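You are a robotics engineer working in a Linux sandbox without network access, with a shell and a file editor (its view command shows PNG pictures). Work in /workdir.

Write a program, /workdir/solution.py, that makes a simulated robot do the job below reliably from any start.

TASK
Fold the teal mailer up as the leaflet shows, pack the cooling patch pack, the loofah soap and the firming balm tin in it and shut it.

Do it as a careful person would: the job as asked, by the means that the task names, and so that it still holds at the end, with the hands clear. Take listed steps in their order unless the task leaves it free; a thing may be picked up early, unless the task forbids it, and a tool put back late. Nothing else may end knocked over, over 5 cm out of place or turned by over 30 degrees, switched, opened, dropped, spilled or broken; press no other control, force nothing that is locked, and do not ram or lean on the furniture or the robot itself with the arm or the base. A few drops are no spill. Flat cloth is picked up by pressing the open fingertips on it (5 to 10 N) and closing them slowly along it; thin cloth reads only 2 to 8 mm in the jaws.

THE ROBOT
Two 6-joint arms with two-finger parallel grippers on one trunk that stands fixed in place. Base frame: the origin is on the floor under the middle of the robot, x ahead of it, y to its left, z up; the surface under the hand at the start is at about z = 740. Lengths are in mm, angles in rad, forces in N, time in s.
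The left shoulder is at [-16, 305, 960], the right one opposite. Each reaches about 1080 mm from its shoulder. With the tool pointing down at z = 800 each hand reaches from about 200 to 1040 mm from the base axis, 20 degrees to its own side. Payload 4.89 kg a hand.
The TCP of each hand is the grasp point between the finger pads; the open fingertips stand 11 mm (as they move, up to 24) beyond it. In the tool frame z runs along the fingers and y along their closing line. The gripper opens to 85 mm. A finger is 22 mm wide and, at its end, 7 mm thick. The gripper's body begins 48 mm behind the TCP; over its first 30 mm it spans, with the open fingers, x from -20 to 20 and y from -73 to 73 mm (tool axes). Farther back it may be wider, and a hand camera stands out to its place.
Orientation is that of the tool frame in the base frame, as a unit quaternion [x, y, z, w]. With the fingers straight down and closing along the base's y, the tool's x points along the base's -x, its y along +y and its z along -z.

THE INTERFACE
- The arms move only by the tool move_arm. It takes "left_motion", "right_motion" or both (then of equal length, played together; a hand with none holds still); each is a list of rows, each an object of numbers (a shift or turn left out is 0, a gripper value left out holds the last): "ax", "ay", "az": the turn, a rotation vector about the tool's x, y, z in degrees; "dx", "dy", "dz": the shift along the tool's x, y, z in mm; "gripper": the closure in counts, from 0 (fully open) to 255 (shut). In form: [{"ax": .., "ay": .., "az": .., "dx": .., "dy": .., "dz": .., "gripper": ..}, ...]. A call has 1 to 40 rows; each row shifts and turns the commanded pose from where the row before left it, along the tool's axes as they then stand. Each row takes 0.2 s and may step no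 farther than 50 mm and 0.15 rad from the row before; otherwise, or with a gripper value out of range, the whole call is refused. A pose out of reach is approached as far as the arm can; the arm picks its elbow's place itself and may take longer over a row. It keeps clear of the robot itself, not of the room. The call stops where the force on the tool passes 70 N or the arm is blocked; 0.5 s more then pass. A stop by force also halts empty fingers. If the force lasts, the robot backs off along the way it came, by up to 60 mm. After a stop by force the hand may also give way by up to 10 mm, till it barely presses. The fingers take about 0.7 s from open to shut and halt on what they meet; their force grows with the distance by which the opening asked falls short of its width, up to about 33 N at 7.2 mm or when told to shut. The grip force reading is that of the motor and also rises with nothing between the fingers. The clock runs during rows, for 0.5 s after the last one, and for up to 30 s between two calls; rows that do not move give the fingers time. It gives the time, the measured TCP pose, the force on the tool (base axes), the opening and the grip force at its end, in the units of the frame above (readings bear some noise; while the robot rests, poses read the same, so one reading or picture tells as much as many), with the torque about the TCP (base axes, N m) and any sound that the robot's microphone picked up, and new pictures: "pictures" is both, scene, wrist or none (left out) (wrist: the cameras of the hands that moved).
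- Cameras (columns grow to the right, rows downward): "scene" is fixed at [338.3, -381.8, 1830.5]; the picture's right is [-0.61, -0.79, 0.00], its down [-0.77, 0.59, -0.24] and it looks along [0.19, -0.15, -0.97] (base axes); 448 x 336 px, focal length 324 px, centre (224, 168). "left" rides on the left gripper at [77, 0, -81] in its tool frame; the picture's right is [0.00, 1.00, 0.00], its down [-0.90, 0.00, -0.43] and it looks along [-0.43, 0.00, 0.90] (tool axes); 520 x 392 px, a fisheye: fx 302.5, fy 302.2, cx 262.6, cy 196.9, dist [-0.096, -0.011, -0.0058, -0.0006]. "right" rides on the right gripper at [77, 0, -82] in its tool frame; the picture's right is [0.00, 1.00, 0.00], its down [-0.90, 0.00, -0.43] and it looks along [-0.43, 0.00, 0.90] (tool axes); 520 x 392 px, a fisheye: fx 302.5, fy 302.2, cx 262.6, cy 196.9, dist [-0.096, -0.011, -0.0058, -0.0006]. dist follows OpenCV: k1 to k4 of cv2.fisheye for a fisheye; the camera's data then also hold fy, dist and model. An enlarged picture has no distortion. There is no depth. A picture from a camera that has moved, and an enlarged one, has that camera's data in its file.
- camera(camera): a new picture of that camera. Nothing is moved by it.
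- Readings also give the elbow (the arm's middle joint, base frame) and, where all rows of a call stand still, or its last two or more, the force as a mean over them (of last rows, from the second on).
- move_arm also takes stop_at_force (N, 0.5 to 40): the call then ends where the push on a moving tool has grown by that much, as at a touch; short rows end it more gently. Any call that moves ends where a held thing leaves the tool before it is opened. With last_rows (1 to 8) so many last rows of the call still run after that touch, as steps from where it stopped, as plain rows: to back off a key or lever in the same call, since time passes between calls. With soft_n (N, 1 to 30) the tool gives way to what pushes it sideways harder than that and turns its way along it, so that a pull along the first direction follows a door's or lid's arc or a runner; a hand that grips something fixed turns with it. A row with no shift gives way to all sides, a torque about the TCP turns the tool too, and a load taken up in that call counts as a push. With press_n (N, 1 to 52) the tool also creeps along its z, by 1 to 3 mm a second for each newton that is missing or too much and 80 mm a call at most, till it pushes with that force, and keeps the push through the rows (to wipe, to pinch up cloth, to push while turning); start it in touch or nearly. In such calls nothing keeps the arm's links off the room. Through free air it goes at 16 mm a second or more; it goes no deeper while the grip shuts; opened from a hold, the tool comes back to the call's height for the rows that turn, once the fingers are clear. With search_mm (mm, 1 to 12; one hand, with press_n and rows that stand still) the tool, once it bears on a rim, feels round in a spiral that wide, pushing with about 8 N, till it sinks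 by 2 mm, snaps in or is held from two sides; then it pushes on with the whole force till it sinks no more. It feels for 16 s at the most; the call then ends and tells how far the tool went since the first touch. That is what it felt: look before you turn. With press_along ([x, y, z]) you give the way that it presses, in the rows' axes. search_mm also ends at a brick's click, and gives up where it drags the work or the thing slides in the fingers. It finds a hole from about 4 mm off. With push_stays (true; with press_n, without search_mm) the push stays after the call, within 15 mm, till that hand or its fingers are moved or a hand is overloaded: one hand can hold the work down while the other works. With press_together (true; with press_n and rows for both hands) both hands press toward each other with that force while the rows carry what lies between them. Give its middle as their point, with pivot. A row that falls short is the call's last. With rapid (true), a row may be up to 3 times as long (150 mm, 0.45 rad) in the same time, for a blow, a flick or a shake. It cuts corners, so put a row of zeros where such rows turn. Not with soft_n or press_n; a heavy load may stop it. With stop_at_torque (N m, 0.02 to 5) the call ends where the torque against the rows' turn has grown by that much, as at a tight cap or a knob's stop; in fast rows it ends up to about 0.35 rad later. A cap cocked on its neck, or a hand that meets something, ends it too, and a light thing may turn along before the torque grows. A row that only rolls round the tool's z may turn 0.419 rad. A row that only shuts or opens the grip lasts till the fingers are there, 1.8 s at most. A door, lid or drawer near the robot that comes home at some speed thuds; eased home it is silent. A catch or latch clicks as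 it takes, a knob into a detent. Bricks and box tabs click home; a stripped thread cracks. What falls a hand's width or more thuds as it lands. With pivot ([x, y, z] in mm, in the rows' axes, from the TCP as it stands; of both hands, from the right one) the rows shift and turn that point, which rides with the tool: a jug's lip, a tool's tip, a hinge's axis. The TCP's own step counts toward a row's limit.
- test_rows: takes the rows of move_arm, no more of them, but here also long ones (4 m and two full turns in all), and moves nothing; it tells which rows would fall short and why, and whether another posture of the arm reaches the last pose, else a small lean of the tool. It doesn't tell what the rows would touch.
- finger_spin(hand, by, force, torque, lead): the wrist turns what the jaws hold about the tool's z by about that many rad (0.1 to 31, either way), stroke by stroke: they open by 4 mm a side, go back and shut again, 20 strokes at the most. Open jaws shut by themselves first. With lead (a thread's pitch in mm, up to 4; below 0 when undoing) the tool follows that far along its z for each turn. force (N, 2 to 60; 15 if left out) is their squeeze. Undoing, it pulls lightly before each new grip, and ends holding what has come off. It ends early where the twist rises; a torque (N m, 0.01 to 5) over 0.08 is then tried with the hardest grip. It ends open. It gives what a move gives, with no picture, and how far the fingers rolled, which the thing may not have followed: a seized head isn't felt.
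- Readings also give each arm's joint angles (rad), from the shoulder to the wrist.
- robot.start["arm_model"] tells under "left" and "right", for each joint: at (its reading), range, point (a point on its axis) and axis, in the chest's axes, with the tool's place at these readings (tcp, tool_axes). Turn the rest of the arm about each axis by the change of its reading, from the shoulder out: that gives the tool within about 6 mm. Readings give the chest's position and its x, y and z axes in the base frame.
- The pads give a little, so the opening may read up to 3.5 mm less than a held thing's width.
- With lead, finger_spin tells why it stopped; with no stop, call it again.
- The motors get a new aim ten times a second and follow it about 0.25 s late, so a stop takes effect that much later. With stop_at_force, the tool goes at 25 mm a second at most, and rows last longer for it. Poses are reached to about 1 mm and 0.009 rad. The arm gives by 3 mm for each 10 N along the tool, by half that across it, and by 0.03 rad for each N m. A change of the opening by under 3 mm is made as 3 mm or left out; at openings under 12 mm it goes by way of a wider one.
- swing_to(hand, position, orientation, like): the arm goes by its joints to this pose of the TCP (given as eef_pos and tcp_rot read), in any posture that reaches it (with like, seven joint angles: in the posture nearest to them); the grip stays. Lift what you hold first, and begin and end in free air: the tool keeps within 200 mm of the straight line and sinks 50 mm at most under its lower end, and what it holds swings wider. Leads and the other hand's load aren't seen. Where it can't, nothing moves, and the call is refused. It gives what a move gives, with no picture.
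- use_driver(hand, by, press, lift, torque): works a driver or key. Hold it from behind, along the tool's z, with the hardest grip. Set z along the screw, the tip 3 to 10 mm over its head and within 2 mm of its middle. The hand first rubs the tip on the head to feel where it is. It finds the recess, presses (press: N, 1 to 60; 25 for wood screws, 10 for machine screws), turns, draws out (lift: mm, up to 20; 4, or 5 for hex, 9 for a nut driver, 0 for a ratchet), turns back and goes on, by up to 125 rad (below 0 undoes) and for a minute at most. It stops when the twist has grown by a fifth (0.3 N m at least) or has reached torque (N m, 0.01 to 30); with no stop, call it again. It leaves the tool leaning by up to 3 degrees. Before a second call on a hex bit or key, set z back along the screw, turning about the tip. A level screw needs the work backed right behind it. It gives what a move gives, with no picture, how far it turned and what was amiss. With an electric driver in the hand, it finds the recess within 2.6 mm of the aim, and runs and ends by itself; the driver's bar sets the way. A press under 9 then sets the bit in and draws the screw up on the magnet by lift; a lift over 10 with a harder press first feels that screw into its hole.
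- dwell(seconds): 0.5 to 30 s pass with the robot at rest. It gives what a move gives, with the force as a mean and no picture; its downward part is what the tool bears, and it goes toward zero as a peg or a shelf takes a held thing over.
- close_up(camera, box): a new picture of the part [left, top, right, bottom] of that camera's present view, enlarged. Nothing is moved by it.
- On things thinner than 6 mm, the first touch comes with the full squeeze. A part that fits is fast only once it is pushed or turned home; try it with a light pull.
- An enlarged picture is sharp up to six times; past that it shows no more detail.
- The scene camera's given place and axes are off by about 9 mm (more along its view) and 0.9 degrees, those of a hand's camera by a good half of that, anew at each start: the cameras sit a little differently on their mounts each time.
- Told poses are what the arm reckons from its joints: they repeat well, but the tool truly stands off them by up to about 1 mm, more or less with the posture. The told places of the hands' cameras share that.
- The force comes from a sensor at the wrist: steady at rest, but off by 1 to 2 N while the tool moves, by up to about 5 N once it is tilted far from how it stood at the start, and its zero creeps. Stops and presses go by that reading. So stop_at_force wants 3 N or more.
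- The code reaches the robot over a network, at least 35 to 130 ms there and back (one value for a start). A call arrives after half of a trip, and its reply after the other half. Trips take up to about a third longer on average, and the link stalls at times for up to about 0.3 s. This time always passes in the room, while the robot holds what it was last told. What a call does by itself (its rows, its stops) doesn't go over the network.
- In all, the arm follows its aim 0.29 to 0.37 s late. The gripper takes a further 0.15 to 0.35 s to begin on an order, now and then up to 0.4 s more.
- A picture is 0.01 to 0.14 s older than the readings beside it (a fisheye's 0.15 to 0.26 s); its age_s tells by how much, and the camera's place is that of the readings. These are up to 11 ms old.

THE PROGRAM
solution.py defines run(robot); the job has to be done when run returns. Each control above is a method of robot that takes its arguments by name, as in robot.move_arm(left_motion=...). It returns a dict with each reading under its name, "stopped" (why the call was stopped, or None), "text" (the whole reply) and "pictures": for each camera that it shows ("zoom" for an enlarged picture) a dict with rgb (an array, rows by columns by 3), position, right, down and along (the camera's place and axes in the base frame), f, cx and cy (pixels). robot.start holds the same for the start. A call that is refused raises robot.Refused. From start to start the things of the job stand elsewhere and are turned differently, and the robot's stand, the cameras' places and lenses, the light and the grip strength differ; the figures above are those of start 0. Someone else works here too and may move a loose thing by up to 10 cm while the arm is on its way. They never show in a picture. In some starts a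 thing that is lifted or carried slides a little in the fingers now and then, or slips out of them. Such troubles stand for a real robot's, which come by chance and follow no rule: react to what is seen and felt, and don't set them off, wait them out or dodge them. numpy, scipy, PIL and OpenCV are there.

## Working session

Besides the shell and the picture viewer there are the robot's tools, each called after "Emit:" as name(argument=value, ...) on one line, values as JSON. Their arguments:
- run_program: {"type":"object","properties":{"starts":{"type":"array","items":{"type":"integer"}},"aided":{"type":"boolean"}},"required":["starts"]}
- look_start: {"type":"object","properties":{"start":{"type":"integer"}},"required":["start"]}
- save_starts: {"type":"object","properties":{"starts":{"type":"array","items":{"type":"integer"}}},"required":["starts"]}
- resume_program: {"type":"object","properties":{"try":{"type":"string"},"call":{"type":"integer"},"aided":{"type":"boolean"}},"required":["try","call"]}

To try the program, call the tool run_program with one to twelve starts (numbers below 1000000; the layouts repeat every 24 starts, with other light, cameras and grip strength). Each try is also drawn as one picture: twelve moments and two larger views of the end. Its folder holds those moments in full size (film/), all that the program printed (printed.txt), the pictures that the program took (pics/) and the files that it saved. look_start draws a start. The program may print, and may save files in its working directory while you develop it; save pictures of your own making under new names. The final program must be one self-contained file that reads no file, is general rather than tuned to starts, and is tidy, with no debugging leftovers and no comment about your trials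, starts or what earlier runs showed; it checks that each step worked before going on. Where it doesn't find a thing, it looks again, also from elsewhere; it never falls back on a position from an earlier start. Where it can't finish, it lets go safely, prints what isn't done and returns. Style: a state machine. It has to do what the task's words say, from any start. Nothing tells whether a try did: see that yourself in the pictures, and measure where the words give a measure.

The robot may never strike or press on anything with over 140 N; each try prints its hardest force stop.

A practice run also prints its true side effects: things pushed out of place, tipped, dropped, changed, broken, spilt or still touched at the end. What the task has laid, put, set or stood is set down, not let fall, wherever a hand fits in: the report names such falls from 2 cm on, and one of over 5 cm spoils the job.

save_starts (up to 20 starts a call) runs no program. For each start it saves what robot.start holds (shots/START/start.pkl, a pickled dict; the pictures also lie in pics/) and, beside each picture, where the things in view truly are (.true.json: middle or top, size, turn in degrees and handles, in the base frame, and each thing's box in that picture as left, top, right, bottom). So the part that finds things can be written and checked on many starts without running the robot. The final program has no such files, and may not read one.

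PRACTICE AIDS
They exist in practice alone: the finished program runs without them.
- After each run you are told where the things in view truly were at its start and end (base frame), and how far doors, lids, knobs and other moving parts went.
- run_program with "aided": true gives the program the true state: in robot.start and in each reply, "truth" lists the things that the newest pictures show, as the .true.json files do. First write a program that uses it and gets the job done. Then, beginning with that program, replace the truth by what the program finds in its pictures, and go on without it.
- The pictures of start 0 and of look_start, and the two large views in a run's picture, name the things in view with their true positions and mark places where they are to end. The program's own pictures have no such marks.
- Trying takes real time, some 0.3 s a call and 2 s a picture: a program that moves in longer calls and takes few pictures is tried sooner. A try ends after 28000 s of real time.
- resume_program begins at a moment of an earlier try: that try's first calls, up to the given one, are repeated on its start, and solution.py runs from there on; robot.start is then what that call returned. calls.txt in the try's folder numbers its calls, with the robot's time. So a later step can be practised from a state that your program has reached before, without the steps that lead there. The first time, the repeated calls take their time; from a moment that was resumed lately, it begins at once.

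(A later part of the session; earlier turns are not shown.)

```bash
cd /workdir && cat src/e_poses.py src/d_slide.py; cat dev/w1.py
```

```text
# ---------------------------------------------------------------- poses of the hands
# A pose is (place of the shut fingertips, attitude), perhaps with the jaws' opening.
LID_HINGE = np.array([0, HALF_DEPTH + 1, WALL + HINGE_Z])
OVERHANG_DEPTH = 72.0          # from the table's edge to the base's middle while the front wall sticks out


def drawn_back(pose, by):
    return pose[0] - by * pose[1][:, 2], pose[1]


def shifted(pose, frame, by):
    return pose[0] + frame.rot @ by, pose[1]


def reach_of_tips(width):
    """How far the fingertips stand behind their shut place at this opening."""
    return 57 * (1 - np.sqrt(1 - (max(width / 2 - 5, 0) / 57) ** 2))


def upright(angle):
    """The vertical, tipped toward the mailer's front by this angle."""
    return np.array([0, -sin(angle), cos(angle)])


def at_rest(hand):
    return np.array([410.0, hand.axis[1] - 130 * hand.side, 1000.0]), attitude(), OPEN


def sighting(target, azimuth, tilt, distance):
    """The hand's camera looks at a target from `tilt` off the vertical toward `azimuth`, past the open fingers."""
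    away = np.array([cos(azimuth), sin(azimuth), 0])
    rot = attitude(away[:2] * (tilt - 17.5), azimuth + 180)
    return target + distance * (sin(tilt) * away + cos(tilt) * UP) + rot @ (-77, 0, 81 + TIP), rot, OPEN


def easy_sighting(hand, target, distance, swung=0.0):
    """The steepest sighting that the arm reaches with ease, or None."""
    azimuth = np.angle(flat(hand.axis) - flat(target), deg=True) + swung
    poses = [sighting(target, azimuth, tilt, distance) for tilt in (18, 26, 34, 42, 50)]
    return next((pose for pose in poses if hand.ease(*pose[:2]) > 5), None)


def perch(box, hand):
    """Where a hand waits between steps and looks at the mailer."""
    return sighting(box.point(0, 10, 50), box.yaw - 90 + 75 * hand.side, 42, 350)


def over_box(box):
    return sighting(box.point(0, 0, 20), box.yaw - 90, 21, 245)


def beside(box, side):
    return box.pose((230 * side, -30, 175), tool(25 * side, 0, 30 * side))


def pinning(box, x, y, z, rot):
    return box.pose(against((x, y, z), UP, rot), rot)


def on_base(box):
    return pinning(box, 25, -15, CARD, tool(20, -10))


def behind_front(box):
    return pinning(box, -15, 30, CARD, tool(28, 5, 90))


def on_side(box, side, x=135):
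    return pinning(box, x * side, 0, CARD, tool(np.interp(x, (135, 165), (38, 22)) * side, 5, 90 * side))


def on_wall_top(box, side):
    return pinning(box, 99 * side, -5, WALL + CARD, tool(22 * side, 0, 90 * side))


def on_overhang(box):
    return box.pose((28, -HALF_DEPTH - WALL + 4.5, CARD), tool(0, 0, 90))


def behind_lid(box, angle):
    """The left finger bears the lid by its flap, at this angle round the back crease."""
    along, outward = np.array([0, cos(angle), sin(angle)]), np.array([0, sin(angle), -cos(angle)])
    return box.pose(np.array([-60, HALF_DEPTH, HINGE_Z]) + 200 * along + 14 * outward, tool(-56, 0, 90))


def behind_wall(box, angle, radius=54.0):
    """The left finger on the outer face of the back wall."""
    rot = tool(-22, 25, -90)
    along, outward = np.array([0, cos(angle), sin(angle)]), np.array([0, sin(angle), -cos(angle)])
    return box.pose(against(np.array([10, HALF_DEPTH, HINGE_Z]) + radius * along + HINGE_Z * outward, outward, rot), rot)


def under_front(box, angle, lean=20.0):
    """The left finger carries the front wall round its crease; at first the wall's edge rides on the finger's side."""
    along, outward = np.array([0, -cos(angle), sin(angle)]), np.array([0, -sin(angle), -cos(angle)])
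    edge = np.array([-32, -HALF_DEPTH, HINGE_Z]) + WALL * along + HINGE_Z * outward
    corner = edge - 17 * (upright(lean) if angle < 90 - lean else along)
    return box.pose(corner - TIP_HALF[0] * upright(lean - 90) - 2 * outward, tool(0, -lean, 180))


def on_front_wall(box, side, angle, x=30.0, lean=25.0, lift=0.0):
    """A hand grips the front wall, which stands at this angle."""
    tip = np.array([x * side, -HALF_DEPTH, HINGE_Z + lift]) + 26 * upright(90 - angle)
    return box.pose(tip, turn((1, 0, 0), 90 - angle) @ tool(lean * side, 0, 90 * side))


def on_ear(box, side, end, angle, clear=0.0):
    """A finger on the outer face of an ear (end: -1 front, 1 back) folded by this angle."""
    rot, wall = tool(45 * side, 0, 90 * side), box.angles["back wall" if end > 0 else "front wall"]
    along, outward = np.array([side * cos(angle), -end * sin(angle), 0]), np.array([side * sin(angle), end * cos(angle), 0])
    touch = np.array([EAR_X * side, end * (HALF_DEPTH + 18 * cos(wall)), 18]) + 35 * along + (HINGE_Z + clear) * outward
    return box.pose(against(touch, outward, rot), rot)


def under_side(box, side, angle):
    """A finger bears a side's three panels, at this angle round their first crease."""
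    lean, spin, y = (np.interp(angle, (15, 45, 100), v) for v in ((55, 55, 30), (-90, -90, 0), (-36, -25, -12)))
    x, z = np.array([SIDE_X, HINGE_Z]) + 108 * np.array([cos(angle), sin(angle)]) + 12 * np.array([sin(angle), -cos(angle)])
    return box.pose((x * side, y, max(z, 13)), tool(lean * side, 0, spin * side))


def over_side(box, side, angle):
    """The finger bends the inner wall in by this angle over the upright outer wall."""
    x, z = SIDE_X - 50 * sin(angle) + 9 * cos(angle), WALL + HINGE_Z + 50 * cos(angle) + 4 * sin(angle)
    return box.pose((x * side, -12, z), tool((30 - angle / 4) * side))


def astride_side(box, side, x, z, width):
    """The jaws stand astride a side, the inner pad's end at (x, z)."""
    rot = tool(0, -25)
    return *box.pose(np.array([(x + width / 2) * side, -8 - z / 4, z]) + reach_of_tips(width) * rot[:, 2], rot), width


def pressing_top(box, side, z):
    """The other hand's fingertips, from across the box, on the top of a side."""
    return box.pose((91 * side, 22, z), tool(-33 * side, -5))


def at_flap(box, side, y, z):
    return box.pose((0, y, z), tool(30 * side))


def on_wing(box, side, angle, clear=0.0):
    rot = tool(45 * side)
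    along, outward = np.array([side * cos(angle), -sin(angle), 0]), np.array([side * sin(angle), cos(angle), 0])
    touch = LID_HINGE + (WING_X * side, 0, 65) + 35 * along + (HINGE_Z + clear) * outward
    return box.pose(against(touch, outward, rot), rot)


def on_flap(box, lid, flap, out):
    """The left hand grips the flap, `out` from its crease."""
    return box.pose(LID_HINGE + LID * upright(lid) + out * upright(lid + flap), tool(0, -lid - flap, -90))


def astride_flap(box, lid, flap, lean, out, slack=0.0):
    """The left jaws stand astride the flap's crease: one pad on the lid, one on the flap, `out` from the crease."""
    crease, rot = LID_HINGE + LID * upright(lid), tool(0, -lean, -90)
    front = crease + out * upright(lid + flap) + HINGE_Z * upright(lid + flap - 90)
    across, normal = upright(lean - 90), upright(lid - 90)
    width = ((crease - front) @ normal + HINGE_Z + slack) / (across @ normal)
    return *box.pose(front + across * width / 2 + reach_of_tips(width) * rot[:, 2], rot), width


def on_lid(box, lid, lean, width, deep=0.0):
    """The rear one of the open left fingers on the lid."""
    rot = tool(0, -lean, -90)
    touch = LID_HINGE + 80 * upright(lid) + (HINGE_Z - deep) * upright(lid - 90)
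    return *box.pose(touch - upright(lean - 90) * width / 2 + reach_of_tips(width) * rot[:, 2], rot), width


def grasp_of(good, hand):
    """A frame at a good with y pointing away from the arm, and the least lean at which the arm reaches it."""
    away = np.angle(flat(good.place.origin) - flat(hand.axis), deg=True)
    frame = Frame(good.place.origin, away - 90 + (0 if good.is_round else wrap(good.place.yaw - away, 180)))
    eases = {lean: hand.ease(*frame.pose((0, 0, 75), tool(0, -lean))) for lean in range(good.leans[0], 56, 4)}
    lean = max(eases, key=lambda lean: min(eases[lean], 20) - lean / 100)
    return frame, lean, eases[lean]


def room(arms, table, poses):
    """The least margin that these poses (hand, pose) leave to the arms' limits and to the things at the back."""
    margins = []
    for hand, (tip, rot, *_) in poses:
        joints = np.array(hand.joints(tip, rot))
        margins += [hand.ease(tip, rot), 2 * (FREE_DEPTH - 60 - table.local(joints)[:, 1].max()),
                    abs(flat(joints[0] - arms.on(-hand.side).axis)) - 320]
    return min(margins)


def edge_station(arms, table):
    """Where the blank lies, its front wall over the table's edge, while both long walls are folded."""
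    def merit(box):
        left = [shifted(behind_lid(box, 10), box, (-100, 0, 10)), behind_lid(box, 60), behind_lid(box, 135),
                under_front(box, 0), behind_wall(box, 68), perch(box, arms.left)]
        right = [on_overhang(box), on_base(box), on_side(box, 1, 165), perch(box, arms.right)]
        poses = [(arms.left, pose) for pose in left] + [(arms.right, pose) for pose in right]
        x = table.local(box.origin)[0]
        return min(room(arms, table, poses), 2 * (x - 120), 100) + x / 1000

    return max((Mailer(table.point(x, OVERHANG_DEPTH, 0), table.yaw) for x in range(130, 800, 10)), key=merit)


def work_station(arms, table, first):
    """Where both hands get at the mailer from its sides; as near its first station as may be."""
    def merit(box):
        pins = min(table.local(box.point(135 * side, 0, 0))[:2].min() for side in (-1, 1))
        corners = min(table.local(box.point(SIDE_X * side, -HALF_DEPTH, 0))[:2].min() for side in (-1, 1))
        poses = [(hand, pose) for hand in arms.both for pose in (
            shifted(under_side(box, hand.side, 8), box, (45 * hand.side, 0, 0)),
            pressing_top(box, -hand.side, 85), on_ear(box, hand.side, -1, 0), over_box(box))]
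        poses.append((arms.left, at_flap(box, -1, 130, 265)))
        trunk = on_flap(box, -18, 90, 14)
        margin = min(room(arms, table, poses), 2 * pins - 20, 2 * corners - 20, drawn_back(trunk, WRIST)[0][0] - 220, 65)
        return margin - np.linalg.norm(box.origin - first.origin) / 30 - abs(box.yaw - first.yaw) / 5

    x, walls = table.local(first.origin)[0], {"front wall": 80, "back wall": 80}
    return max((Mailer(table.point(x + along, depth, 0), table.yaw + turned, walls) for along in range(-40, 161, 20)
                for depth in range(100, 261, 20) for turned in range(-40, 1, 8)), key=merit)


# ---------------------------------------------------------------- sliding the blank
FRICTION_MIDDLE, FRICTION_RADIUS = 55j, 140.0
# Hollow corners of the outline: where a fingertip sits, the way it comes in, the ways it can push (degrees).
NOOKS = [(153.3 - 65.8j, 135, (95, 115, 135, 155, 175)), (153.3 + 65.8j, 225, (185, 205, 225, 245, 265)),
         (124 + 124j, 190, (160, 180, 200, 220, 240)), (90 + 234j, 215, (185, 200, 220, 240))]
NOOKS += [(-seat.conjugate(), 180 - entry, tuple(180 - way for way in ways)) for seat, entry, ways in NOOKS]
STROKE = np.concatenate([np.arange(0.0, 40, 5), np.arange(40.0, 361, 10)])


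def heading(degrees):
    return np.exp(1j * np.radians(degrees))


def flat(p):
    return complex(p[0], p[1])


def solid(c, height):
    return np.array([c.real, c.imag, TABLE_Z + height])


def gap_to_blank(places, gaps=cv2.distanceTransform(1 - flat_blank(4.0, 321), cv2.DIST_L2, 5) * 4.0):
    """Distance from places in the mailer's frame to the flat blank."""
    column, row = (np.clip(np.round(v / 4.0 + 160), 0, 320).astype(int) for v in (places.real, places.imag))
    return gaps[row, column]


class Slider:
    """Plans fingertip pushes on the flat blank. Places in the table's plane are complex numbers."""

    def __init__(self, arms, table, obstacles, goal):
        self.arms, self.table, self.goal, self.obstacles = arms, table, goal, [flat(p) for p in obstacles]
        self.strokes = [(seat, entry, way) for seat, entry, ways in NOOKS for way in ways]
        self.seats = np.array([[seat] for seat, _, _ in self.strokes])
        ways = heading(np.array([[way] for _, _, way in self.strokes]))
        spin = ((self.seats - FRICTION_MIDDLE).conjugate() * ways).imag / FRICTION_RADIUS ** 2 + 1e-9
        pivot = FRICTION_MIDDLE + 1j * ways / spin
        self.turns = np.exp(1j * np.sign(spin) * STROKE / np.abs(self.seats - pivot))
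        self.shifts = pivot * (1 - self.turns)
        self.hull = cv2.convexHull(np.vstack(list(OUTLINES.values())).astype(np.float32))[:, 0] @ np.array([1, 1j])

    def in_table(self, c):
        return (c - flat(self.table.origin)) * heading(-self.table.yaw)

    def trouble(self, place, facing):
        """How far the blank in these poses is into the back of the table, toward an edge or into a thing."""
        deepest = self.in_table(place[..., None] + facing[..., None] * self.hull).imag.max(-1)
        middle = self.in_table(place + facing * FRICTION_MIDDLE)
        out = [deepest - FREE_DEPTH + 10, 90 - middle.imag, 110 - middle.real]
        return np.array(out + [65 - gap_to_blank((p - place) / facing) for p in self.obstacles]).clip(0)

    def in_reach(self, hand, finger):
        reach = np.abs(finger - flat(hand.axis))
        return (reach > 345) & (reach < 930) & (np.abs(finger - flat(self.arms.on(-hand.side).axis)) > 420)

    def successors(self, place, facing):
        places, facings = place + facing * self.shifts, facing * self.turns
        trouble = self.trouble(places, facings)
        fine = (trouble <= trouble[:, :, :1] + 2).all(0)
        finger = places + facings * self.seats
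        on_table = self.in_table(finger)
        fine &= (on_table.imag > 25) & (on_table.imag < FREE_DEPTH - 45) & (on_table.real > 35)
        for p in self.obstacles:
            fine &= np.abs(finger - p) > 90
        by_hand = np.logical_and.accumulate([fine & self.in_reach(hand, finger) for hand in self.arms.both], axis=2)
        by_hand[:, :, 0] = False
        return places, facings, by_hand.any(0)

    def miss(self, place, facing):
        """How far off the goal a pose is; the place along the table's edge matters least."""
        off = (place - flat(self.goal.origin)) * heading(-self.goal.yaw)
        turned = np.angle(facing / heading(self.goal.yaw), deg=True)
        return np.sqrt((np.abs(off.real) - 12).clip(0) ** 2 * 0.25 + off.imag ** 2 + (2.5 * turned) ** 2)

    def plan(self, now, near):
        """The first push of the shortest series that brings the blank near the goal: (stroke, steps) or None."""
        beam = [(flat(now.origin), heading(now.yaw), None)]
        best = (self.miss(*beam[0][:2]) - 1, None)
        for depth in range(7):
            found = []
            for place, facing, first in beam:
                places, facings, fine = self.successors(place, facing)
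                miss = self.miss(places, facings)
                found += [(miss[k, n], places[k, n], facings[k, n], first or (k, n)) for k, n in np.argwhere(fine)]
            found.sort(key=lambda node: node[0])
            if found and found[0][0] + 3 * depth < best[0]:
                best = (found[0][0] + 3 * depth, found[0][3])
            if not found or found[0][0] < near:
                break
            cells, grain = {}, np.clip(found[0][0] / 3, 6, 35)
            for _, place, facing, first in found:
                cell = round(place.real / grain), round(place.imag / grain), round(np.angle(facing) * 175 / grain)
                cells.setdefault(cell, (place, facing, first))
                if len(cells) == 80:
                    break
            beam = list(cells.values())
        return best[1]

    def finger_path(self, now, stroke, steps):
        """Where the fingertip comes down, its way from the nook on, and the blank's heading along that way."""
        seat, entry, _ = self.strokes[stroke]
        place, facing = flat(now.origin), heading(now.yaw)
        way = place + facing * (self.shifts[stroke, :steps + 1] + self.turns[stroke, :steps + 1] * seat)
        yaws = now.yaw + np.degrees(np.unwrap(np.angle(self.turns[stroke, :steps + 1])))
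        return place + facing * (seat - 22 * heading(entry)), way, yaws
def lock(self, box, side, worker, holder):
    self.arms.clicks = 0
    peek('rolled', worker)
    worker.move([astride_side(box, side, *at) for at in ((64, 21, 32), (72, 13, 24))], step=3)
    peek('low', worker)
    for k in range(3):
        worker.move([astride_side(box, side, 84, 13, 12.5)], step=3)
        worker.set_grip(SHUT, rows=8); peek('shut', worker)
        width = worker.read('grip_width')
        worker.set_grip(12.5, rows=7); peek('loose', worker)
        if width < 16: break
    raise SystemExit
DevJob.lock = lock
```

```bash
cd /workdir && sed -n 125,300p src/f_job.py
```

```text
                box = other.fitted(views, doubts)
        self.accept(box)
        self.unsure = []

    def inspect(self):
        """The mailer as both hands see it from their perches."""
        if self.inspected != self.arms.moves:
            self.recognise(self.look({hand: [perch(self.box, hand)] for hand in self.arms.both}))
            self.inspected = self.arms.moves
        return self.box

    def expect(self, angles):
        self.box, self.unsure = self.box.bent(angles), self.unsure + list(angles)

    def spot(self, good, views):
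        """Takes a good's place from the view that is nearest to it."""
        seen = [(np.linalg.norm(view.position - place.origin), place) for view in views
                if (place := good.spotted(view, self.table))]
        if seen:
            good.place = min(seen, key=lambda sighted: sighted[0])[1]
        return bool(seen)

    def search_for(self, good):
        """Looks along the table till the good is seen."""
        for x in (950, 250, 600, 1100, 100):
            target = self.table.point(x, 220, 0)
            hand = min(self.arms.both, key=lambda hand: np.linalg.norm(hand.axis - target))
            self.make_way(hand)
            hand.move([at_rest(hand)])
            if self.spot(good, self.sight(hand, target, 430)):
                return
        raise Setback(f"the {good.name} isn't seen")

    # -------- handling the goods
    @staticmethod
    def holds(hand):
        return hand.read("grip_width") > hand.width + 1.0

    def fetch(self, hand, good):
        """Picks a good up from the table. Returns the tool's lean and the fingertips' height over the good's foot."""
        for _ in range(4):
            frame, lean, _ = grasp_of(good, hand)
            view, = self.look({hand: [(*drawn_back(frame.pose((0, 0, 10), tool(0, -lean)), 90), OPEN)]})
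            was = good.place
            if not self.spot(good, [view]):
                self.search_for(good)
                raise Setback(f"the {good.name} wasn't where it had been seen")
            if np.linalg.norm(good.place.origin - was.origin) < 12 and abs(wrap(good.place.yaw - was.yaw, 180)) < 12:
                break
        else:
            raise Setback(f"the {good.name} isn't seen clearly")
        frame, lean, _ = grasp_of(good, hand)
        height = 4 + TIP_HALF[0] * sin(lean)
        grasp = frame.pose((0, 0, height), tool(0, -lean))
        hand.move([drawn_back(grasp, 60), (grasp[0] + 20 * UP, None)], good.width + 28, step=25)
        if hand.touch(-20 * UP, force=6, step=4):
            raise Setback(f"the fingers met something on their way round the {good.name}")
        hand.set_grip(good.width - 3.5)
        self.load = hand, good
        if abs(hand.read("grip_width") - good.width) > 3:
            raise Setback(f"the {good.name} doesn't sit square in the jaws")
        hand.shift(32 * UP, step=16, carrying=True)
        return lean, height

    def set_down(self, hand, good, pose, opening):
        """Lowers the held good from just above this pose till it stands, and lets go; not if something is under it."""
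        hand.touch((pose[0][2] - 5 - hand.tip[2]) * UP, step=3)
        if not self.holds(hand):
            raise Setback(f"the {good.name} slipped from the jaws")
        if hand.tip[2] > pose[0][2] + 14:
            return False
        self.load = None
        hand.set_grip(good.width + opening)
        hand.shift(75 * UP, step=20)
        return True

    def clearance(self, point):
        """How far a point is from where the blank has to go and from where it is worked on."""
        start, end = self.box.point(0, 55, 0), self.at_edge.point(0, 55, 0)
        way = [start + t * (end - start) for t in span(0.3, 1, 0.1)]
        return np.linalg.norm(np.array(way + [self.at_work.origin]) - point, axis=1).min()

    def parking(self, good):
        """The hand that is to move a good out of the way, and the frame in which it sets it down."""
        def merit(choice):
            hand, point = choice
            reach = abs(flat(point - hand.axis))
            others = min(np.linalg.norm(other.place.origin - point) for other in self.goods if other is not good)
            margins = [self.clearance(point) - CLEARANCE, others - 110, reach - 340, 800 - reach, eases[hand],
                       gap_to_blank(np.array(flat(self.box.local(point)))) - 70]
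            return min(*margins, 40) - np.linalg.norm(point - good.place.origin) / 40

        eases = {hand: grasp_of(good, hand)[2] + 20 for hand in self.arms.both}
        hand, point = max(((hand, self.table.point(x, depth, 0)) for hand in self.arms.both
                           for x in range(60, 1141, 30) for depth in range(70, 371, 30)), key=merit)
        return hand, Frame(point, np.angle(flat(point - hand.axis), deg=True) - 90)

    def park(self, good):
        hand, spot = self.parking(good)
        self.make_way(hand)
        lean, height = self.fetch(hand, good)
        pose = spot.pose((0, 0, height), tool(0, -lean))
        hand.move([(pose[0] + up * UP, pose[1]) for up in (32, 22)], step=30, carrying=True)
        if not self.set_down(hand, good, pose, 25):
            raise Setback(f"something lies where the {good.name} was to go")
        good.place, good.parked = Frame(spot.origin, spot.yaw + 90), True

    # -------- the states: getting ready
    def survey(self):
        views = [self.view(name) for name in self.mounts]
        self.box = find_blank(views)
        self.table = self.box and find_table(views, self.box.point(0, 55, 0))
        if not self.table:
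            self.arms.move({hand: [at_rest(hand)] for hand in self.arms.both})
            raise Setback("the blank or the table isn't seen")
        views = views[1:] + self.calibrate(self.right)
        near = edge_station(self.arms, self.table).point(100, -12, 0)
        views += self.look({self.right: [sighting(near, self.table.yaw, 20, 330)]})
        self.table = fit_table(self.table, views[-1:], near)
        if not self.table:
            raise Setback("the table's edge isn't seen")
        self.at_edge = edge_station(self.arms, self.table)
        self.at_work = work_station(self.arms, self.table, self.at_edge)
        for good in self.goods:
            if not self.spot(good, views):
                self.search_for(good)
        return State.CLEAR

    def clear(self):
        for good in self.goods:
            if self.clearance(good.place.origin) < CLEARANCE and not good.parked:
                self.park(good)
                return State.CLEAR
        return State.SLIDE

    def slider(self):
        return Slider(self.arms, self.table, [good.place.origin for good in self.goods], self.at_edge)

    def slide(self):
        self.make_way(self.right)
        self.see_blank(self.sight(self.right, self.box.point(0, 55, 0), 350))
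        slider = self.slider()
        miss = slider.miss(flat(self.box.origin), heading(self.box.yaw))
        push = slider.plan(self.box, 4) if miss > 7 else None
        if push is None and miss < 14:
            if not self.mounts["left"].any():
                self.calibrate(self.left)
            return State.LIFT_BACK
        if push is None:
            self.park(min(self.goods, key=lambda good: np.linalg.norm(good.place.origin - self.box.origin)))
            return State.SLIDE
        landing, way, yaws = slider.finger_path(self.box, *push)
        hand = min(self.arms.both, key=lambda hand: (not slider.in_reach(hand, way).all(), abs(way[0] - flat(hand.axis))))
        home = flat(hand.axis) - way[len(way) // 2]
        lean = home / abs(home) * np.clip((np.abs(way - flat(hand.axis)).max() - 820) / 5, 0, 22)
        spins = yaws + 90 + 180 * np.round((np.angle(-home, deg=True) - yaws.mean() - 90) / 180)
        rots = [attitude((lean.real, lean.imag), spin) for spin in spins]
        self.make_way(hand)
        hand.move([(solid(landing, 80), rots[0]), (solid(landing, 12), None)], SHUT)
        hand.touch(-18 * UP)
        height = hand.tip[2] - TABLE_Z + 0.3
        hand.move([(solid(place, height), rot) for place, rot in zip(way, rots)], step=12)
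        back = way[-1] + 5 * (way[-2] - way[-1]) / abs(way[-2] - way[-1])
        hand.move([(solid(back, height), None), (solid(back, 110), None)])
        hand.sync()
        self.box = Mailer(solid(way[-1] - heading(yaws[-1]) * slider.strokes[push[0]][0], 0), yaws[-1])
        return State.SLIDE

    # -------- the states: folding
    def lift_back(self):
        """Pressing the overhanging front wall tips the flap up; a finger goes under it and raises the back."""
        box, left, right = self.inspect(), self.left, self.right
        if box.angles["back wall"] > 25:
            return State.FRONT_WALL
        if self.slider().miss(flat(box.origin), heading(box.yaw)) > 17:
            return State.SLIDE
```

```bash
cd /workdir && cat src/c_vision.py; cat src/z_dev.py; cat build.py sum.py; cat /tmp/h.py
```

```text
# ---------------------------------------------------------------- seeing
MAP_CORNER, MAP_CELL, MAP_SHAPE = np.array([100.0, -1250.0]), 4.0, (530, 310)
TABLE_WIDTH, FREE_DEPTH = 1200.0, 440.0                  # the strip of the table in front of the stands
MOUNT_DOUBT = np.array([4.0, 4.0, 4.0, 0.5, 0.5, 0.5])   # mm and degrees, in a camera's own axes


class View:
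    """One picture, its colours sorted, and its camera. `mount` corrects the camera's told place."""

    def __init__(self, name, picture, mount):
        self.name, self.picture, self.mount = name, picture, mount
        self.position = np.array(picture["position"], float)
        self.axes = np.array([picture["right"], picture["down"], picture["along"]], float)
        self.rgb = picture["rgb"].astype(np.float32)
        red, green, blue = cv2.split(cv2.GaussianBlur(self.rgb, (0, 0), 0.8))
        self.greenness = cv2.GaussianBlur(self.rgb[..., 1] - self.rgb[..., 0], (0, 0), 0.6)
        self.teal = (green > 1.35 * red + 5) & (blue > 0.8 * green) & (blue < 1.15 * green + 3)
        least, most = np.minimum(np.minimum(red, green), blue), np.maximum(np.maximum(red, green), blue)
        self.bright = np.percentile(least, 92)
        self.pale = (least > 0.45 * self.bright) & (most < 1.35 * least) & (green > 0.9 * blue)
        cast = [np.median(channel[self.pale] / green[self.pale].clip(1)) if self.pale.any() else 1.0 for channel in (red, blue)]
        red, blue = red / cast[0], blue / cast[1]

        def over(channel, other, share, least, in_glare):
            return channel - other > np.minimum(share * other + least, in_glare)

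        self.colours = {"blue": over(blue, red, 0.3, 8, 42) & over(blue, green, 0.22, 4, 24) & (green > 0.95 * red),
                        "yellow": over(red, blue, 0.5, 14, 55) & over(green, blue, 0.2, 6, 28) & (red > 1.03 * green),
                        "purple": over(red, green, 0.15, 7, 24) & over(blue, green, 0.35, 14, 45)}

    def pixels(self, points, mount=None):
        mount, lens = self.mount if mount is None else mount, self.picture
        x, y, z = np.moveaxis(((points - self.position) @ self.axes.T - mount[:3]) @ turn(mount[3:], 1.0), -1, 0)
        if lens.get("model") == "fisheye":
            off_axis = np.hypot(x, y) + 1e-9
            angle = np.arctan2(off_axis, z)
            bent = np.polyval([*lens["dist"][::-1], 1.0], np.minimum(angle, 1.2) ** 2)
            scale = angle * bent / off_axis
        else:
            scale = 1 / np.maximum(z, 1.0)
        return np.stack([lens["f"] * scale * x + lens["cx"], lens.get("fy", lens["f"]) * scale * y + lens["cy"]], -1)

    @staticmethod
    def sample(image, pixels):
        """The image's values at an array of pixels with two leading axes; 0 outside."""
        return cv2.remap(image.astype(np.float32), pixels.astype(np.float32), None, cv2.INTER_LINEAR)

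    def fill(self, faces):
        """The pixels that these flat faces cover."""
        covered = np.zeros(self.teal.shape, np.uint8)
        for face in faces:
            cv2.fillPoly(covered, [np.round(16 * self.pixels(face).clip(-2000, 2000)).astype(np.int32)], 1, shift=4)
        return covered > 0

    def from_above(self, image, height=0.0):
        """The image laid out on the map of the table's plane."""
        rows, columns = np.indices(MAP_SHAPE)
        x, y = np.moveaxis(MAP_CORNER + MAP_CELL * np.stack([columns, rows], -1), -1, 0)
        return self.sample(image, self.pixels(np.stack([x, y, np.full(x.shape, TABLE_Z + height)], -1)))

    def step_down(self, image, pixels, normals, reach, beyond=None):
        """Along each normal: how far from the pixel the image falls most steeply (nan if nowhere), and by how much."""
        offsets = np.arange(-reach - 3, reach + 3.1, 0.5)
        lines = pixels[:, None] + offsets[:, None] * normals[:, None]
        values = self.sample(image, lines)
        fall = values[:, 3:-9] - values[:, 9:-3]
        fall *= self.sample(np.ones(image.shape), lines[:, 12:]) > 0.99
        if beyond is not None:
            fall *= beyond(lines)
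        best, rows = (fall * (1 - 0.4 * np.abs(offsets[6:-6]) / reach)).argmax(1), np.arange(len(pixels))
        around = values[rows[:, None], best[:, None] + np.arange(13)]
        slopes = (around[:, :-1] - around[:, 1:]).clip(0) ** 2
        place = offsets[best] + 0.25 + 0.5 * (slopes @ np.arange(12)) / (slopes.sum(1) + 1e-9)
        return np.where(fall[rows, best] > 0, place, np.nan), fall[rows, best]


def unit(vectors):
    return vectors / (np.linalg.norm(vectors, axis=-1, keepdims=True) + 1e-9)


def improve(misses, values, prior, doubts, scale):
    """Robust Gauss-Newton steps for the values that have a doubt. Returns the values and their remaining doubts."""
    free, left = np.flatnonzero(doubts), np.zeros(len(values))
    values, miss = values.copy(), misses(values)
    slopes = np.array([(misses(values + 0.05 * np.eye(len(values))[k]) - miss) / 0.05 for k in free])
    step = np.zeros(len(free))
    for _ in range(6):
        weights = 1 / (1 + ((miss + step @ slopes) / scale) ** 2) ** 2
        spread = np.linalg.inv((slopes * weights) @ slopes.T + np.diag(doubts[free] ** -2.0))
        step = spread @ ((prior - values)[free] / doubts[free] ** 2 - slopes @ (weights * miss))
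    values[free] += step
    left[free] = np.sqrt(np.diag(spread))
    return values, left


class Mailer(Frame):
    """The mailer's place and the angles of its creases."""

    def __init__(self, origin, yaw, angles=None):
        super().__init__((origin[0], origin[1], TABLE_Z), wrap(yaw))
        self.angles = dict(angles or {})

    def bent(self, angles):
        return Mailer(self.origin, self.yaw, {**self.angles, **angles})

    def panels(self):
        return {name: (self.rot @ rot, self.point(shift)) for name, (rot, shift) in folded(self.angles).items()}

    def covers(self, view):
        return view.fill(at_height(FACES[name], z) @ rot.T + shift
                         for name, (rot, shift) in self.panels().items() for z in (0, CARD))

    def explains(self, views):
        """Pixels of teal that it covers in the views, less those of the table that it covers."""
        return sum(int(view.teal[covered].sum()) - int(view.pale[covered].sum())
                   for view in views for covered in [self.covers(view)])

    def scanned(self, views, crease):
        """The mailer with this crease at whatever angle suits the views best, the present one if they don't tell."""
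        now = self.angles.get(crease, 0.0)
        angle = max([now, *range(0, 121, 8)], key=lambda a: self.bent({crease: a}).explains(views) - 5 * abs(a - now))
        return self.bent({crease: angle})

    def searched(self, views):
        """The mailer moved to where it suits the views best."""
        best = self
        for step in (48, 48, 24, 24, 12, 12, 6):
            moves = step * np.vstack([np.zeros(3), np.eye(3), -np.eye(3)])
            best = max((Mailer(best.origin + (x, y, 0), best.yaw + turned / 3, best.angles) for x, y, turned in moves),
                       key=lambda moved: moved.explains(views))
        return best

    def skyline(self, view, reach):
        """Points of its edges that stand against the table: panels, flat places, normals and the pixels seen."""
        panels, names, points, pixels, normals = self.panels(), [], [], [], []
        for name, (rot, shift) in panels.items():
            own, outward = RIMS[name]
            own = at_height(own, CARD if (view.position - shift) @ rot[:, 2] > HINGE_Z else 0.0)
            here = view.pixels(own @ rot.T + shift)
            along = unit(view.pixels((own + at_height(outward[:, ::-1] * (1, -1), 0)) @ rot.T + shift) - here)
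            across = along[:, ::-1] * (1, -1)
            out = view.pixels((own + at_height(outward, 0)) @ rot.T + shift) - here
            names += [name] * len(own)
            points.append(own)
            pixels.append(here)
            normals.append(across * np.sign((across * out).sum(1, keepdims=True)))
        names, points, pixels, normals = np.array(names), np.vstack(points), np.vstack(pixels), np.vstack(normals)
        probes = pixels[:, None] + np.array([4.5, 8.0])[:, None] * normals[:, None]
        free = view.sample(self.covers(view), probes).max(1) < 0.2

        def teal_to_table(lines):
            teal, pale = view.sample(view.teal, lines), view.sample(view.pale, lines + 1.5 * normals[:, None])
            return (teal[:, :-12] > 0.5) & (pale[:, 12:] > 0.5)

        offsets, _ = view.step_down(view.greenness, pixels, normals, reach, teal_to_table)
        found = free & np.isfinite(offsets)
        return names[found], points[found], normals[found], (pixels + offsets[:, None] * normals)[found]

    def fitted(self, views, doubts, reaches=(24, 12, 6, 3), mounts=False):
        """The mailer moved and bent, within the doubts of its creases, till its edges lie on those in the views.

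        With `mounts` the cameras' mounts are fitted too. Its `doubts` then tell how well each value is known."""
        names, cameras = list(doubts), sorted({view.name for view in views})
        first = {camera: 3 + len(names) + 6 * k for k, camera in enumerate(cameras)}
        prior = np.concatenate([[*self.origin[:2], self.yaw], [self.angles.get(name, 0.0) for name in names],
                                np.zeros(6 * len(cameras))])
        spread = np.concatenate([[30.0, 30.0, 15.0], list(doubts.values()), np.tile(MOUNT_DOUBT * mounts, len(cameras))])
        values = prior.copy()
        for view in views:
            values[first[view.name]:][:6] = view.mount

        def mailer(v):
            return Mailer(v[:2], v[2], {**self.angles, **dict(zip(names, v[3:]))})

        def misses(v):
            panels, out = mailer(v).panels(), []
            for view, (owners, points, normals, seen) in zip(views, edges):
                places = np.zeros_like(points)
                for name in set(owners):
                    places[owners == name] = points[owners == name] @ panels[name][0].T + panels[name][1]
                out.append(((view.pixels(places, v[first[view.name]:][:6]) - seen) * normals).sum(1))
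            return np.concatenate(out)

        for reach in reaches:
            edges = [mailer(values).skyline(view, reach) for view in views]
            values, left = improve(misses, values, prior, spread, max(reach / 2, 1.5))
            for view in views:
                view.mount = values[first[view.name]:][:6]
        result = mailer(values)
        result.doubts = dict(zip(["x", "y", "yaw"] + names, left))
        close = np.abs(misses(values)) < 1.5
        result.agreeing, result.agreement = int(close.sum()), close.sum() / (len(close) + 1)
        return result


def find_blank(views):
    """The flat blank, roughly, wherever it lies on the map; None if it isn't seen."""
    teal = sum(view.from_above(view.teal, CARD) for view in views)
    pale = sum(view.from_above(view.pale, CARD) for view in views)
    evidence, size = np.clip(2 * teal - pale, -1, 1), 161
    blank = flat_blank(MAP_CELL, size).astype(np.float32)
    ring = cv2.dilate(blank, np.ones((11, 11))) - blank
    padded, best = cv2.copyMakeBorder(evidence, *[size // 2] * 4, cv2.BORDER_CONSTANT), (-np.inf,)
    for yaw in range(-180, 180, 4):
        pattern = cv2.warpAffine(blank - 0.5 * ring, cv2.getRotationMatrix2D((size // 2,) * 2, -yaw, 1), (size, size))
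        _, score, _, cell = cv2.minMaxLoc(cv2.matchTemplate(padded, pattern, cv2.TM_CCORR))
        best = max(best, (score, cell, yaw))
    return Mailer(MAP_CORNER + MAP_CELL * np.array(best[1]), best[2]) if best[0] > 0.55 * blank.sum() else None


def find_table(views, on_it):
    """The table's frame, roughly: origin at its near left corner, x along the near edge. `on_it` is a point on it."""
    seen = sum(view.from_above(np.ones(view.teal.shape)) for view in views)
    top = sum(view.from_above(view.pale | view.teal) for view in views)
    level = np.where(seen > 0.5, 2 * (top > 0.4 * seen) - 1, 0).astype(np.float32)
    along, depths, best = np.arange(-900, 500, MAP_CELL), np.arange(-520, 440, MAP_CELL), (-np.inf,)
    for yaw in range(-130, 0):
        frame = Frame(on_it, yaw)
        grid = frame.origin[:2] + along[:, None] * frame.rot[:2, 0] + depths[:, None, None] * frame.rot[:2, 1]
        strip = View.sample(level, (grid - MAP_CORNER) / MAP_CELL)
        rise = rises(strip[:, np.abs(along) < 500].sum(1)) * (depths < 0)
        best = max(best, (rise.max(), yaw, rise.argmax(), strip), key=lambda found: found[0])
    strength, yaw, row, strip = best
    rise = rises(strip[row + 4:row + 100].sum(0)) * (along < -100)
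    corner = along[rise.argmax()] if rise.max() > 250 else along[0]
    return Frame(Frame(on_it, yaw).point(corner, depths[row], 0), yaw) if strength > 600 else None


def rises(values, width=5):
    return np.convolve(values, [1] * width + [0] + [-1] * width, "same")


def fit_table(table, views, near, reaches=(16, 8, 4)):
    """The table's frame set to its near edge as seen within 300 mm of a point; None if the edge isn't seen there."""
    middle = table.local(near)[0]
    points = np.array([(x, 0, 0) for x in np.arange(max(middle - 300, 20), middle + 300, 6.0)])

    def frame(v):
        return Frame(Frame(table.point(middle, v[0], 0), table.yaw + v[1]).point(-middle, 0, 0), table.yaw + v[1])

    def misses(v):
        return np.concatenate([((view.pixels(frame(v).point(points[found])) - seen[found]) * normals[found]).sum(1)
                               for view, (found, normals, seen) in zip(views, edges)])

    values = np.zeros(2)
    for reach in reaches:
        edges = []
        for view in views:
            pixels = view.pixels(frame(values).point(points))
            normals = unit(view.pixels(frame(values).point(points + (1, 0, 0))) - pixels)[:, ::-1] * (1, -1)
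            normals *= np.sign(((view.pixels(frame(values).point(points - (0, 1, 0))) - pixels) * normals).sum(1))[:, None]
            offsets, fall = view.step_down(view.rgb[..., 1], pixels, normals, reach, lambda lines: (
                (view.sample(view.pale, lines[:, :-12]) > 0.5) & (view.sample(view.teal, lines[:, 12:]) < 0.5)))
            edges.append((fall > 0.2 * view.bright, normals, pixels + offsets[:, None] * normals))
        values, _ = improve(misses, values, np.zeros(2), np.array([30.0, 3.0]), reach / 3)
    return frame(values) if (np.abs(misses(values)) < 1.5).sum() >= 20 else None


class Good:
    """One of the things to be packed. A carton's top has a band of its colour along one edge; the tin's is all colour."""

    def __init__(self, name, colour, size, berth, end, leans):
        self.name, self.colour, self.berth, self.end, self.leans = name, colour, berth, end, leans
        self.length, self.width, self.height = size
        self.place = None          # a Frame under its middle, x along its length
        self.parked, self.inside, self.nudges = False, False, 0
        a, b = self.length / 2, self.width / 2
        self.is_round = a == b
        if self.is_round:          # points of the top's edges, the way it gets brighter there, and coloured points
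            ring = np.array([(cos(t), sin(t)) for t in range(0, 360, 8)])
            self.edges, self.brighter, self.tinted = (a - 3.3) * ring, ring, (a - 6.5) * ring
        else:
            along = np.arange(4 - a, a - 3, 6.0)
            white, outward = rim(np.array([(a, b / 2), (-a, b / 2), (-a, -b), (a, -b)]), 4.0)
            self.edges = np.vstack([white, [(x, b) for x in along] * 2])
            self.brighter = np.vstack([-outward, [(0, y) for y in (1, -1) for _ in along]])
            self.tinted = np.array([(x, y * b) for x in along for y in (0.6, 0.9)])

    def spotted(self, view, table):
        """Its place on the free part of the table, at one of the patches of its colour; None if it isn't seen."""
        mask = cv2.dilate((view.from_above(view.colours[self.colour], self.height) > 0.4).astype(np.uint8), None)
        _, _, stats, middles = cv2.connectedComponentsWithStats(mask)
        for k in np.argsort(-stats[1:, cv2.CC_STAT_AREA]) + 1:
            point = np.append(MAP_CORNER + MAP_CELL * middles[k], TABLE_Z)
            x, depth, _ = table.local(point)
            if 20 < stats[k, cv2.CC_STAT_AREA] < 700 and 0 < x < TABLE_WIDTH and 0 < depth < FREE_DEPTH + 30:
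                if place := self.fitted(view, point):
                    return place
        return None

    def fitted(self, view, near, floor=TABLE_Z, reach=55):
        """Its place within `reach` of a point, by the edges and the colour of its top; None if nothing looks like it."""
        half = reach + 48
        y, x = np.indices((2 * half + 1,) * 2) - half
        pixels = view.pixels(np.stack([near[0] + x, near[1] + y, np.full(x.shape, floor + self.height)], -1))
        down, right = np.gradient(cv2.GaussianBlur(np.log(view.sample(view.rgb, pixels) + 20).mean(2), (0, 0), 1.0))
        slopes = [(right * cos(t) + down * sin(t) - np.abs(down * cos(t) - right * sin(t))).clip(0) for t in range(0, 360, 15)]
        edginess = [slope / (slope + 0.025) for slope in slopes]
        tint = view.sample(view.colours[self.colour], pixels)

        def likeness(yaw, shifted_by):
            """For all places at once; `shifted_by` gives a map's values at an offset from these places."""
            rot = turn(UP, yaw)[:2, :2]
            ways = np.round(np.angle(self.brighter @ rot.T @ (1, 1j), deg=True) / 15).astype(int) % 24
            edges = np.mean([shifted_by(edginess[way], point) for way, point in zip(ways, self.edges @ rot.T)], 0)
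            tinted = np.mean([shifted_by(tint, point) for point in self.tinted @ rot.T], 0)
            return edges * np.minimum(0.4 + 3 * tinted, 1.0)

        def best(yaws, shifted_by):
            maps = np.array([likeness(yaw, shifted_by) for yaw in yaws])
            k, row, column = np.unravel_index(maps.argmax(), maps.shape)
            return maps.max(), yaws[k], np.array([column, row]) - maps.shape[1] // 2

        def coarse(image, point):
            column, row = np.round(point + 48).astype(int)
            return image[row:row + 2 * reach + 1, column:column + 2 * reach + 1]

        def fine(image, point):
            return cv2.getRectSubPix(image.astype(np.float32), (5, 5), tuple(half + middle + point))

        _, yaw, middle = best([0.0] if self.is_round else np.arange(0.0, 360, 4), coarse)
        score, yaw, step = best([0.0] if self.is_round else yaw + np.arange(-3.0, 3.1), fine)
        self.score = score
        return Frame((*(near[:2] + middle + step), floor), yaw) if score > 0.38 else None


def goods():
    """In the order of packing. The jaws fit only into the middle of the box: a good is set down at its berth, with
    the hand leaning so that it clears the lid and the front wall, and then pushed along to x = end."""
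    return [Good("firming balm tin", "purple", (49, 49, 19), berth=(15, 26), end=56, leans=(18, 46)),
            Good("cooling patch pack", "blue", (75, 46, 18), berth=(-16, 4), end=-53, leans=(10, 34)),
            Good("loofah soap", "yellow", (66, 44, 20), berth=(8, -13), end=None, leans=(6, 22))]


# ---------------------------------------------------------------- dev logging (not in the final file)
import pickle, json, traceback, time
np.set_printoptions(precision=1, suppress=True, linewidth=200)
TRUE = {'flap': 'tuck flap', 'left wing': 'left lid wing', 'right wing': 'right lid wing'}
RESUME = None
say = print
def print(*a, **k):
    with open('log.txt', 'a') as f: say(*a, file=f, **k)
    if str(a[0]).startswith(('Not done', 'The mailer')): say(*a)
STOP_AT = None
class Counting:
    def __init__(s, robot): s._r = robot; s.n = 0; s.T = {}; s.start = robot.start; s.Refused = robot.Refused; s.take(robot.start)
    def take(s, r):
        for t in r.get('truth') or []: s.T[t['name'].replace('teal mailer ', '')] = t
    def __getattr__(s, k):
        f = getattr(s._r, k)
        def g(**kw):
            s.n += 1; r = f(**kw); s.take(r)
            if r.get('stopped') and 'as much as was asked' not in r['stopped']: print(f'   #{s.n} STOP', r['stopped'][:110])
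            for l in r.get('text', '').split('\n'):
                if any(w in l.lower() for w in ('heard', 'out of reach')): print(f'   #{s.n} TXT', l[:160])
            for h in ('left', 'right'):
                F = np.array(r.get(h + '_wrist_force', [0, 0, 0]))
                if np.linalg.norm(F[:2]) > 16 or np.linalg.norm(F) > 50: print(f'   #{s.n} FORCE', h, F)
            return r
        return g
def peek(tag, *hands):
    J = JOB
    for h in hands: J.robot.T.clear() if h is hands[0] else None; J.robot.camera(camera=h.name)
    T = J.robot.T; m = T.get('teal mailer')
    print(f'  #{J.robot.n}', tag, ' '.join(f"{h.name[0]}:{J.box.local(h.measured()[0])} w{h.read('grip_width'):.1f} g{h.read('grip_force'):.0f} F{h.force() @ J.box.rot}" for h in hands),
          m and f"box {J.box.local(m['centre'])} {wrap(m['yaw'] - J.box.yaw):.0f}", ' '.join(f"{short(k)}{T[TRUE.get(k, k)]['now']:.0f}" for k in PEEK if TRUE.get(k, k) in T), 'clicks', J.arms.clicks)
PEEK = ['left outer wall', 'left wall top', 'left inner wall']
def short(k): return ''.join(w[0] for w in k.split()).upper() + ('i' if k.endswith('wing') else '')
class DevJob(Job):
    def save(s, kind, **what):
        pickle.dump(dict(truth=dict(s.robot.T), **what), open(f'{kind}_{s.robot.n:03d}.pkl', 'wb'))
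    def report(s, tag):
        b, T = s.box, s.robot.T; m = T.get('teal mailer')
        line = f"  #{s.robot.n} {tag} at {b.origin[:2]} {b.yaw:.1f} n={b.agreeing} {b.agreement:.2f}"
        if m: line += f" err {(b.origin[:2]-m['centre'][:2])@b.rot[:2,:2]} {wrap(b.yaw-m['yaw']):.1f}"
        for k in [k for k in CREASES if k not in s.fast]:
            e, t = b.angles.get(k, 0), T.get(TRUE.get(k, k), {}).get('now')
            if abs(e) > 3 or abs(t or 0) > 3: line += f" {short(k)}{e:.0f}" + ('' if t is None else f"/{t:.0f}")
        print(line)
    def accept(s, box):
        old, s.box = s.box, box; s.report('see'); s.box = old
        Job.accept(s, box)
    def recognise(s, views):
        s.save('rec', views=[(v.name, v.picture, v.mount) for v in views], box=(s.box.origin, s.box.yaw, s.box.angles), unsure=s.unsure)
        Job.recognise(s, views)
    def calibrate(s, hand):
        v = Job.calibrate(s, hand); print('  mount', hand.name, np.round(s.mounts[hand.name], 2).tolist(), len(v))
        s.save('cal', views=[(w.name, w.picture, w.mount) for w in v]); return v
    def lock(s, *a):
        r = Job.lock(s, *a); print('  lock', r, s.arms.clicks); return r
    def memory(s, state):
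        fr = lambda f: f and [round(float(v), 2) for v in (*f.origin, f.yaw)]
        return dict(state=state, n=s.robot.n, mounts={k: np.round(v, 3).tolist() for k, v in s.mounts.items()}, table=fr(s.table), edge=fr(s.at_edge),
                    work=fr(s.at_work), box=fr(s.box), angles=s.box and {k: round(float(v), 1) for k, v in s.box.angles.items()}, unsure=s.unsure, locked=sorted(s.locked), fast=s.fast,
                    goods={g.colour: (fr(g.place), g.parked, bool(g.inside), g.nudges) for g in s.goods}, widths=[h.width for h in s.arms.both])
    def recall(s, m):
        s.robot.n = m['n']; s.mounts = {k: np.array(v) for k, v in m['mounts'].items()}
        s.table = Frame(m['table'][:3], m['table'][3]); s.at_edge = Mailer(m['edge'][:3], m['edge'][3]); s.at_work = Mailer(m['work'][:3], m['work'][3])
        s.box = Mailer(m['box'][:3], m['box'][3], m['angles']); s.unsure = m['unsure']; s.locked = set(m['locked'])
        s.fast = m.get('fast', {})
        if isinstance(m['goods'], list): m['goods'] = dict(zip(('blue', 'purple', 'yellow'), m['goods']))
        for g in s.goods: p, *rest = m['goods'][g.colour]; g.place = Frame(p[:3], p[3]); g.parked, g.inside, g.nudges = rest
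        for h, w in zip(s.arms.both, m['widths']): h.width = w
        return State[m['state']]
def wrapped(name):
    def state(s):
        if STOP_AT == name: raise SystemExit
        print(f"#{s.robot.n} t={s.arms.last['clock']:.0f} {name}")
        open('memory.txt', 'a').write(json.dumps(s.memory(name)) + '\n')
        return getattr(Job, name.lower())(s)
    return state
for st in list(State)[:-1]: setattr(DevJob, st.name.lower(), wrapped(st.name))
_fit = Good.fitted
def good_fitted(g, view, near, floor=TABLE_Z, reach=55):
    f = _fit(g, view, near, floor, reach); t = JOB.robot.T.get(g.name)
    if not f and floor > TABLE_Z and not (t and JOB.within(np.array(t['centre']))): return f
    JOB.save('good' + g.colour, views=[(view.name, view.picture, view.mount)], near=near, floor=floor, name=g.name)
    print(f"  #{JOB.robot.n} {g.colour} {g.score:.2f}", f and (JOB.box.local(f.origin)[:2] if floor > TABLE_Z else f.origin[:2]), f and round(wrap(f.yaw - JOB.box.yaw * (floor > TABLE_Z))),
          *(['err', f.origin[:2] - t['centre'][:2], 0 if g.is_round else round(wrap(f.yaw - t['yaw'])), 'z', t['centre'][2]] if f and t else []))
    return f
Good.fitted = good_fitted
def run(robot):
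    global JOB
    JOB = DevJob(Counting(robot))
    try: JOB.run(JOB.recall(RESUME) if RESUME else State.SURVEY)
    except SystemExit: pass
    print('cpu', round(time.process_time()))
#!/usr/bin/env python3
"""build.py [final] [resume RUN N] [stop STATE] [extra FILE]"""
import sys,glob,json
a=sys.argv[1:]
s=''.join(open(f).read() for f in sorted(glob.glob('/workdir/src/[a-y]_*.py')))
if 'final' not in a:
    s+=open('/workdir/src/z_dev.py').read()
    if 'resume' in a:
        run,n=a[a.index('resume')+1:][:2]
        m=[json.loads(l) for f in glob.glob(f'/workdir/runs/{run}*/**/memory.txt',recursive=True) for l in open(f)]
        m=[x for x in m if x['n']==int(n)][0]; s+=f'RESUME = {m!r}\n'; print(m['state'])
    if 'stop' in a: s+=f"STOP_AT = {a[a.index('stop')+1]!r}\n"
    if 'extra' in a: s+=open(a[a.index('extra')+1]).read()
open('/workdir/solution.py','w').write(s); compile(s,'solution.py','exec'); print(len(s.split('\n')),'lines')
#!/usr/bin/env python3
"""sum.py RUN [-v]: one line of states per start, then the setbacks"""
import sys,glob,re,itertools,collections
for d in sorted(glob.glob(f'/workdir/runs/{sys.argv[1]}_start*')):
    try: L=open(d+'/log.txt').read().split('\n')
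    except OSError: print(d,'no log'); continue
    st=[(m[3],int(m[1]),int(m[2])) for l in L if (m:=re.match(r'#(\d+) t=(\d+) (\w+)',l))]
    print(d.split('/')[-1],' '.join(f"{k[:5].lower()}{len(g)}@{g[0][1]}" for k,g in ((k,list(g)) for k,g in itertools.groupby(st,key=lambda x:x[0]))),'t',st[-1][2])
    last='';seen=collections.Counter()
    for l in L:
        if m:=re.search(r'#(\d+)',l): last=m[1]
        if l.startswith(('Setback','Not done')) or 'lock False' in l or 'FORCE' in l and '-v' in sys.argv:
            key=re.sub(r'[\d.]+','',l); seen[key]+=1
            if seen[key]<3: print('    ',last,l.replace('Setback while trying to ','')[:130])
exec(open('/workdir/vt.py').read()); exec(open('/workdir/src/d_slide.py').read()); exec(open('/workdir/src/e_poses.py').read())
tables=pickle.load(open('/workdir/tables.pkl','rb'))
class R: start=pickle.load(open('/workdir/shots/0/start.pkl','rb'))
arms=Arms(R)
def w1(hand,tip,rot,*_):
    wrist = tip - WRIST * rot[:, 2] - hand.axis
    out = np.sqrt(max(wrist[0] ** 2 + wrist[1] ** 2 - 133.0 ** 2, 1.0))
    heading = np.arctan2(wrist[1], wrist[0]) - np.arctan2(-133.0, out)
    tilt = np.arctan2(rot[0, 2] * np.cos(heading) + rot[1, 2] * np.sin(heading), -rot[2, 2])
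    h=np.array([np.cos(heading),np.sin(heading),0]); n=np.array([-h[1],h[0],0])
    p=wrist+hand.axis-100*(np.cos(tilt)*h+np.sin(tilt)*UP)
    return p,p+133*n,np.degrees(tilt)
```

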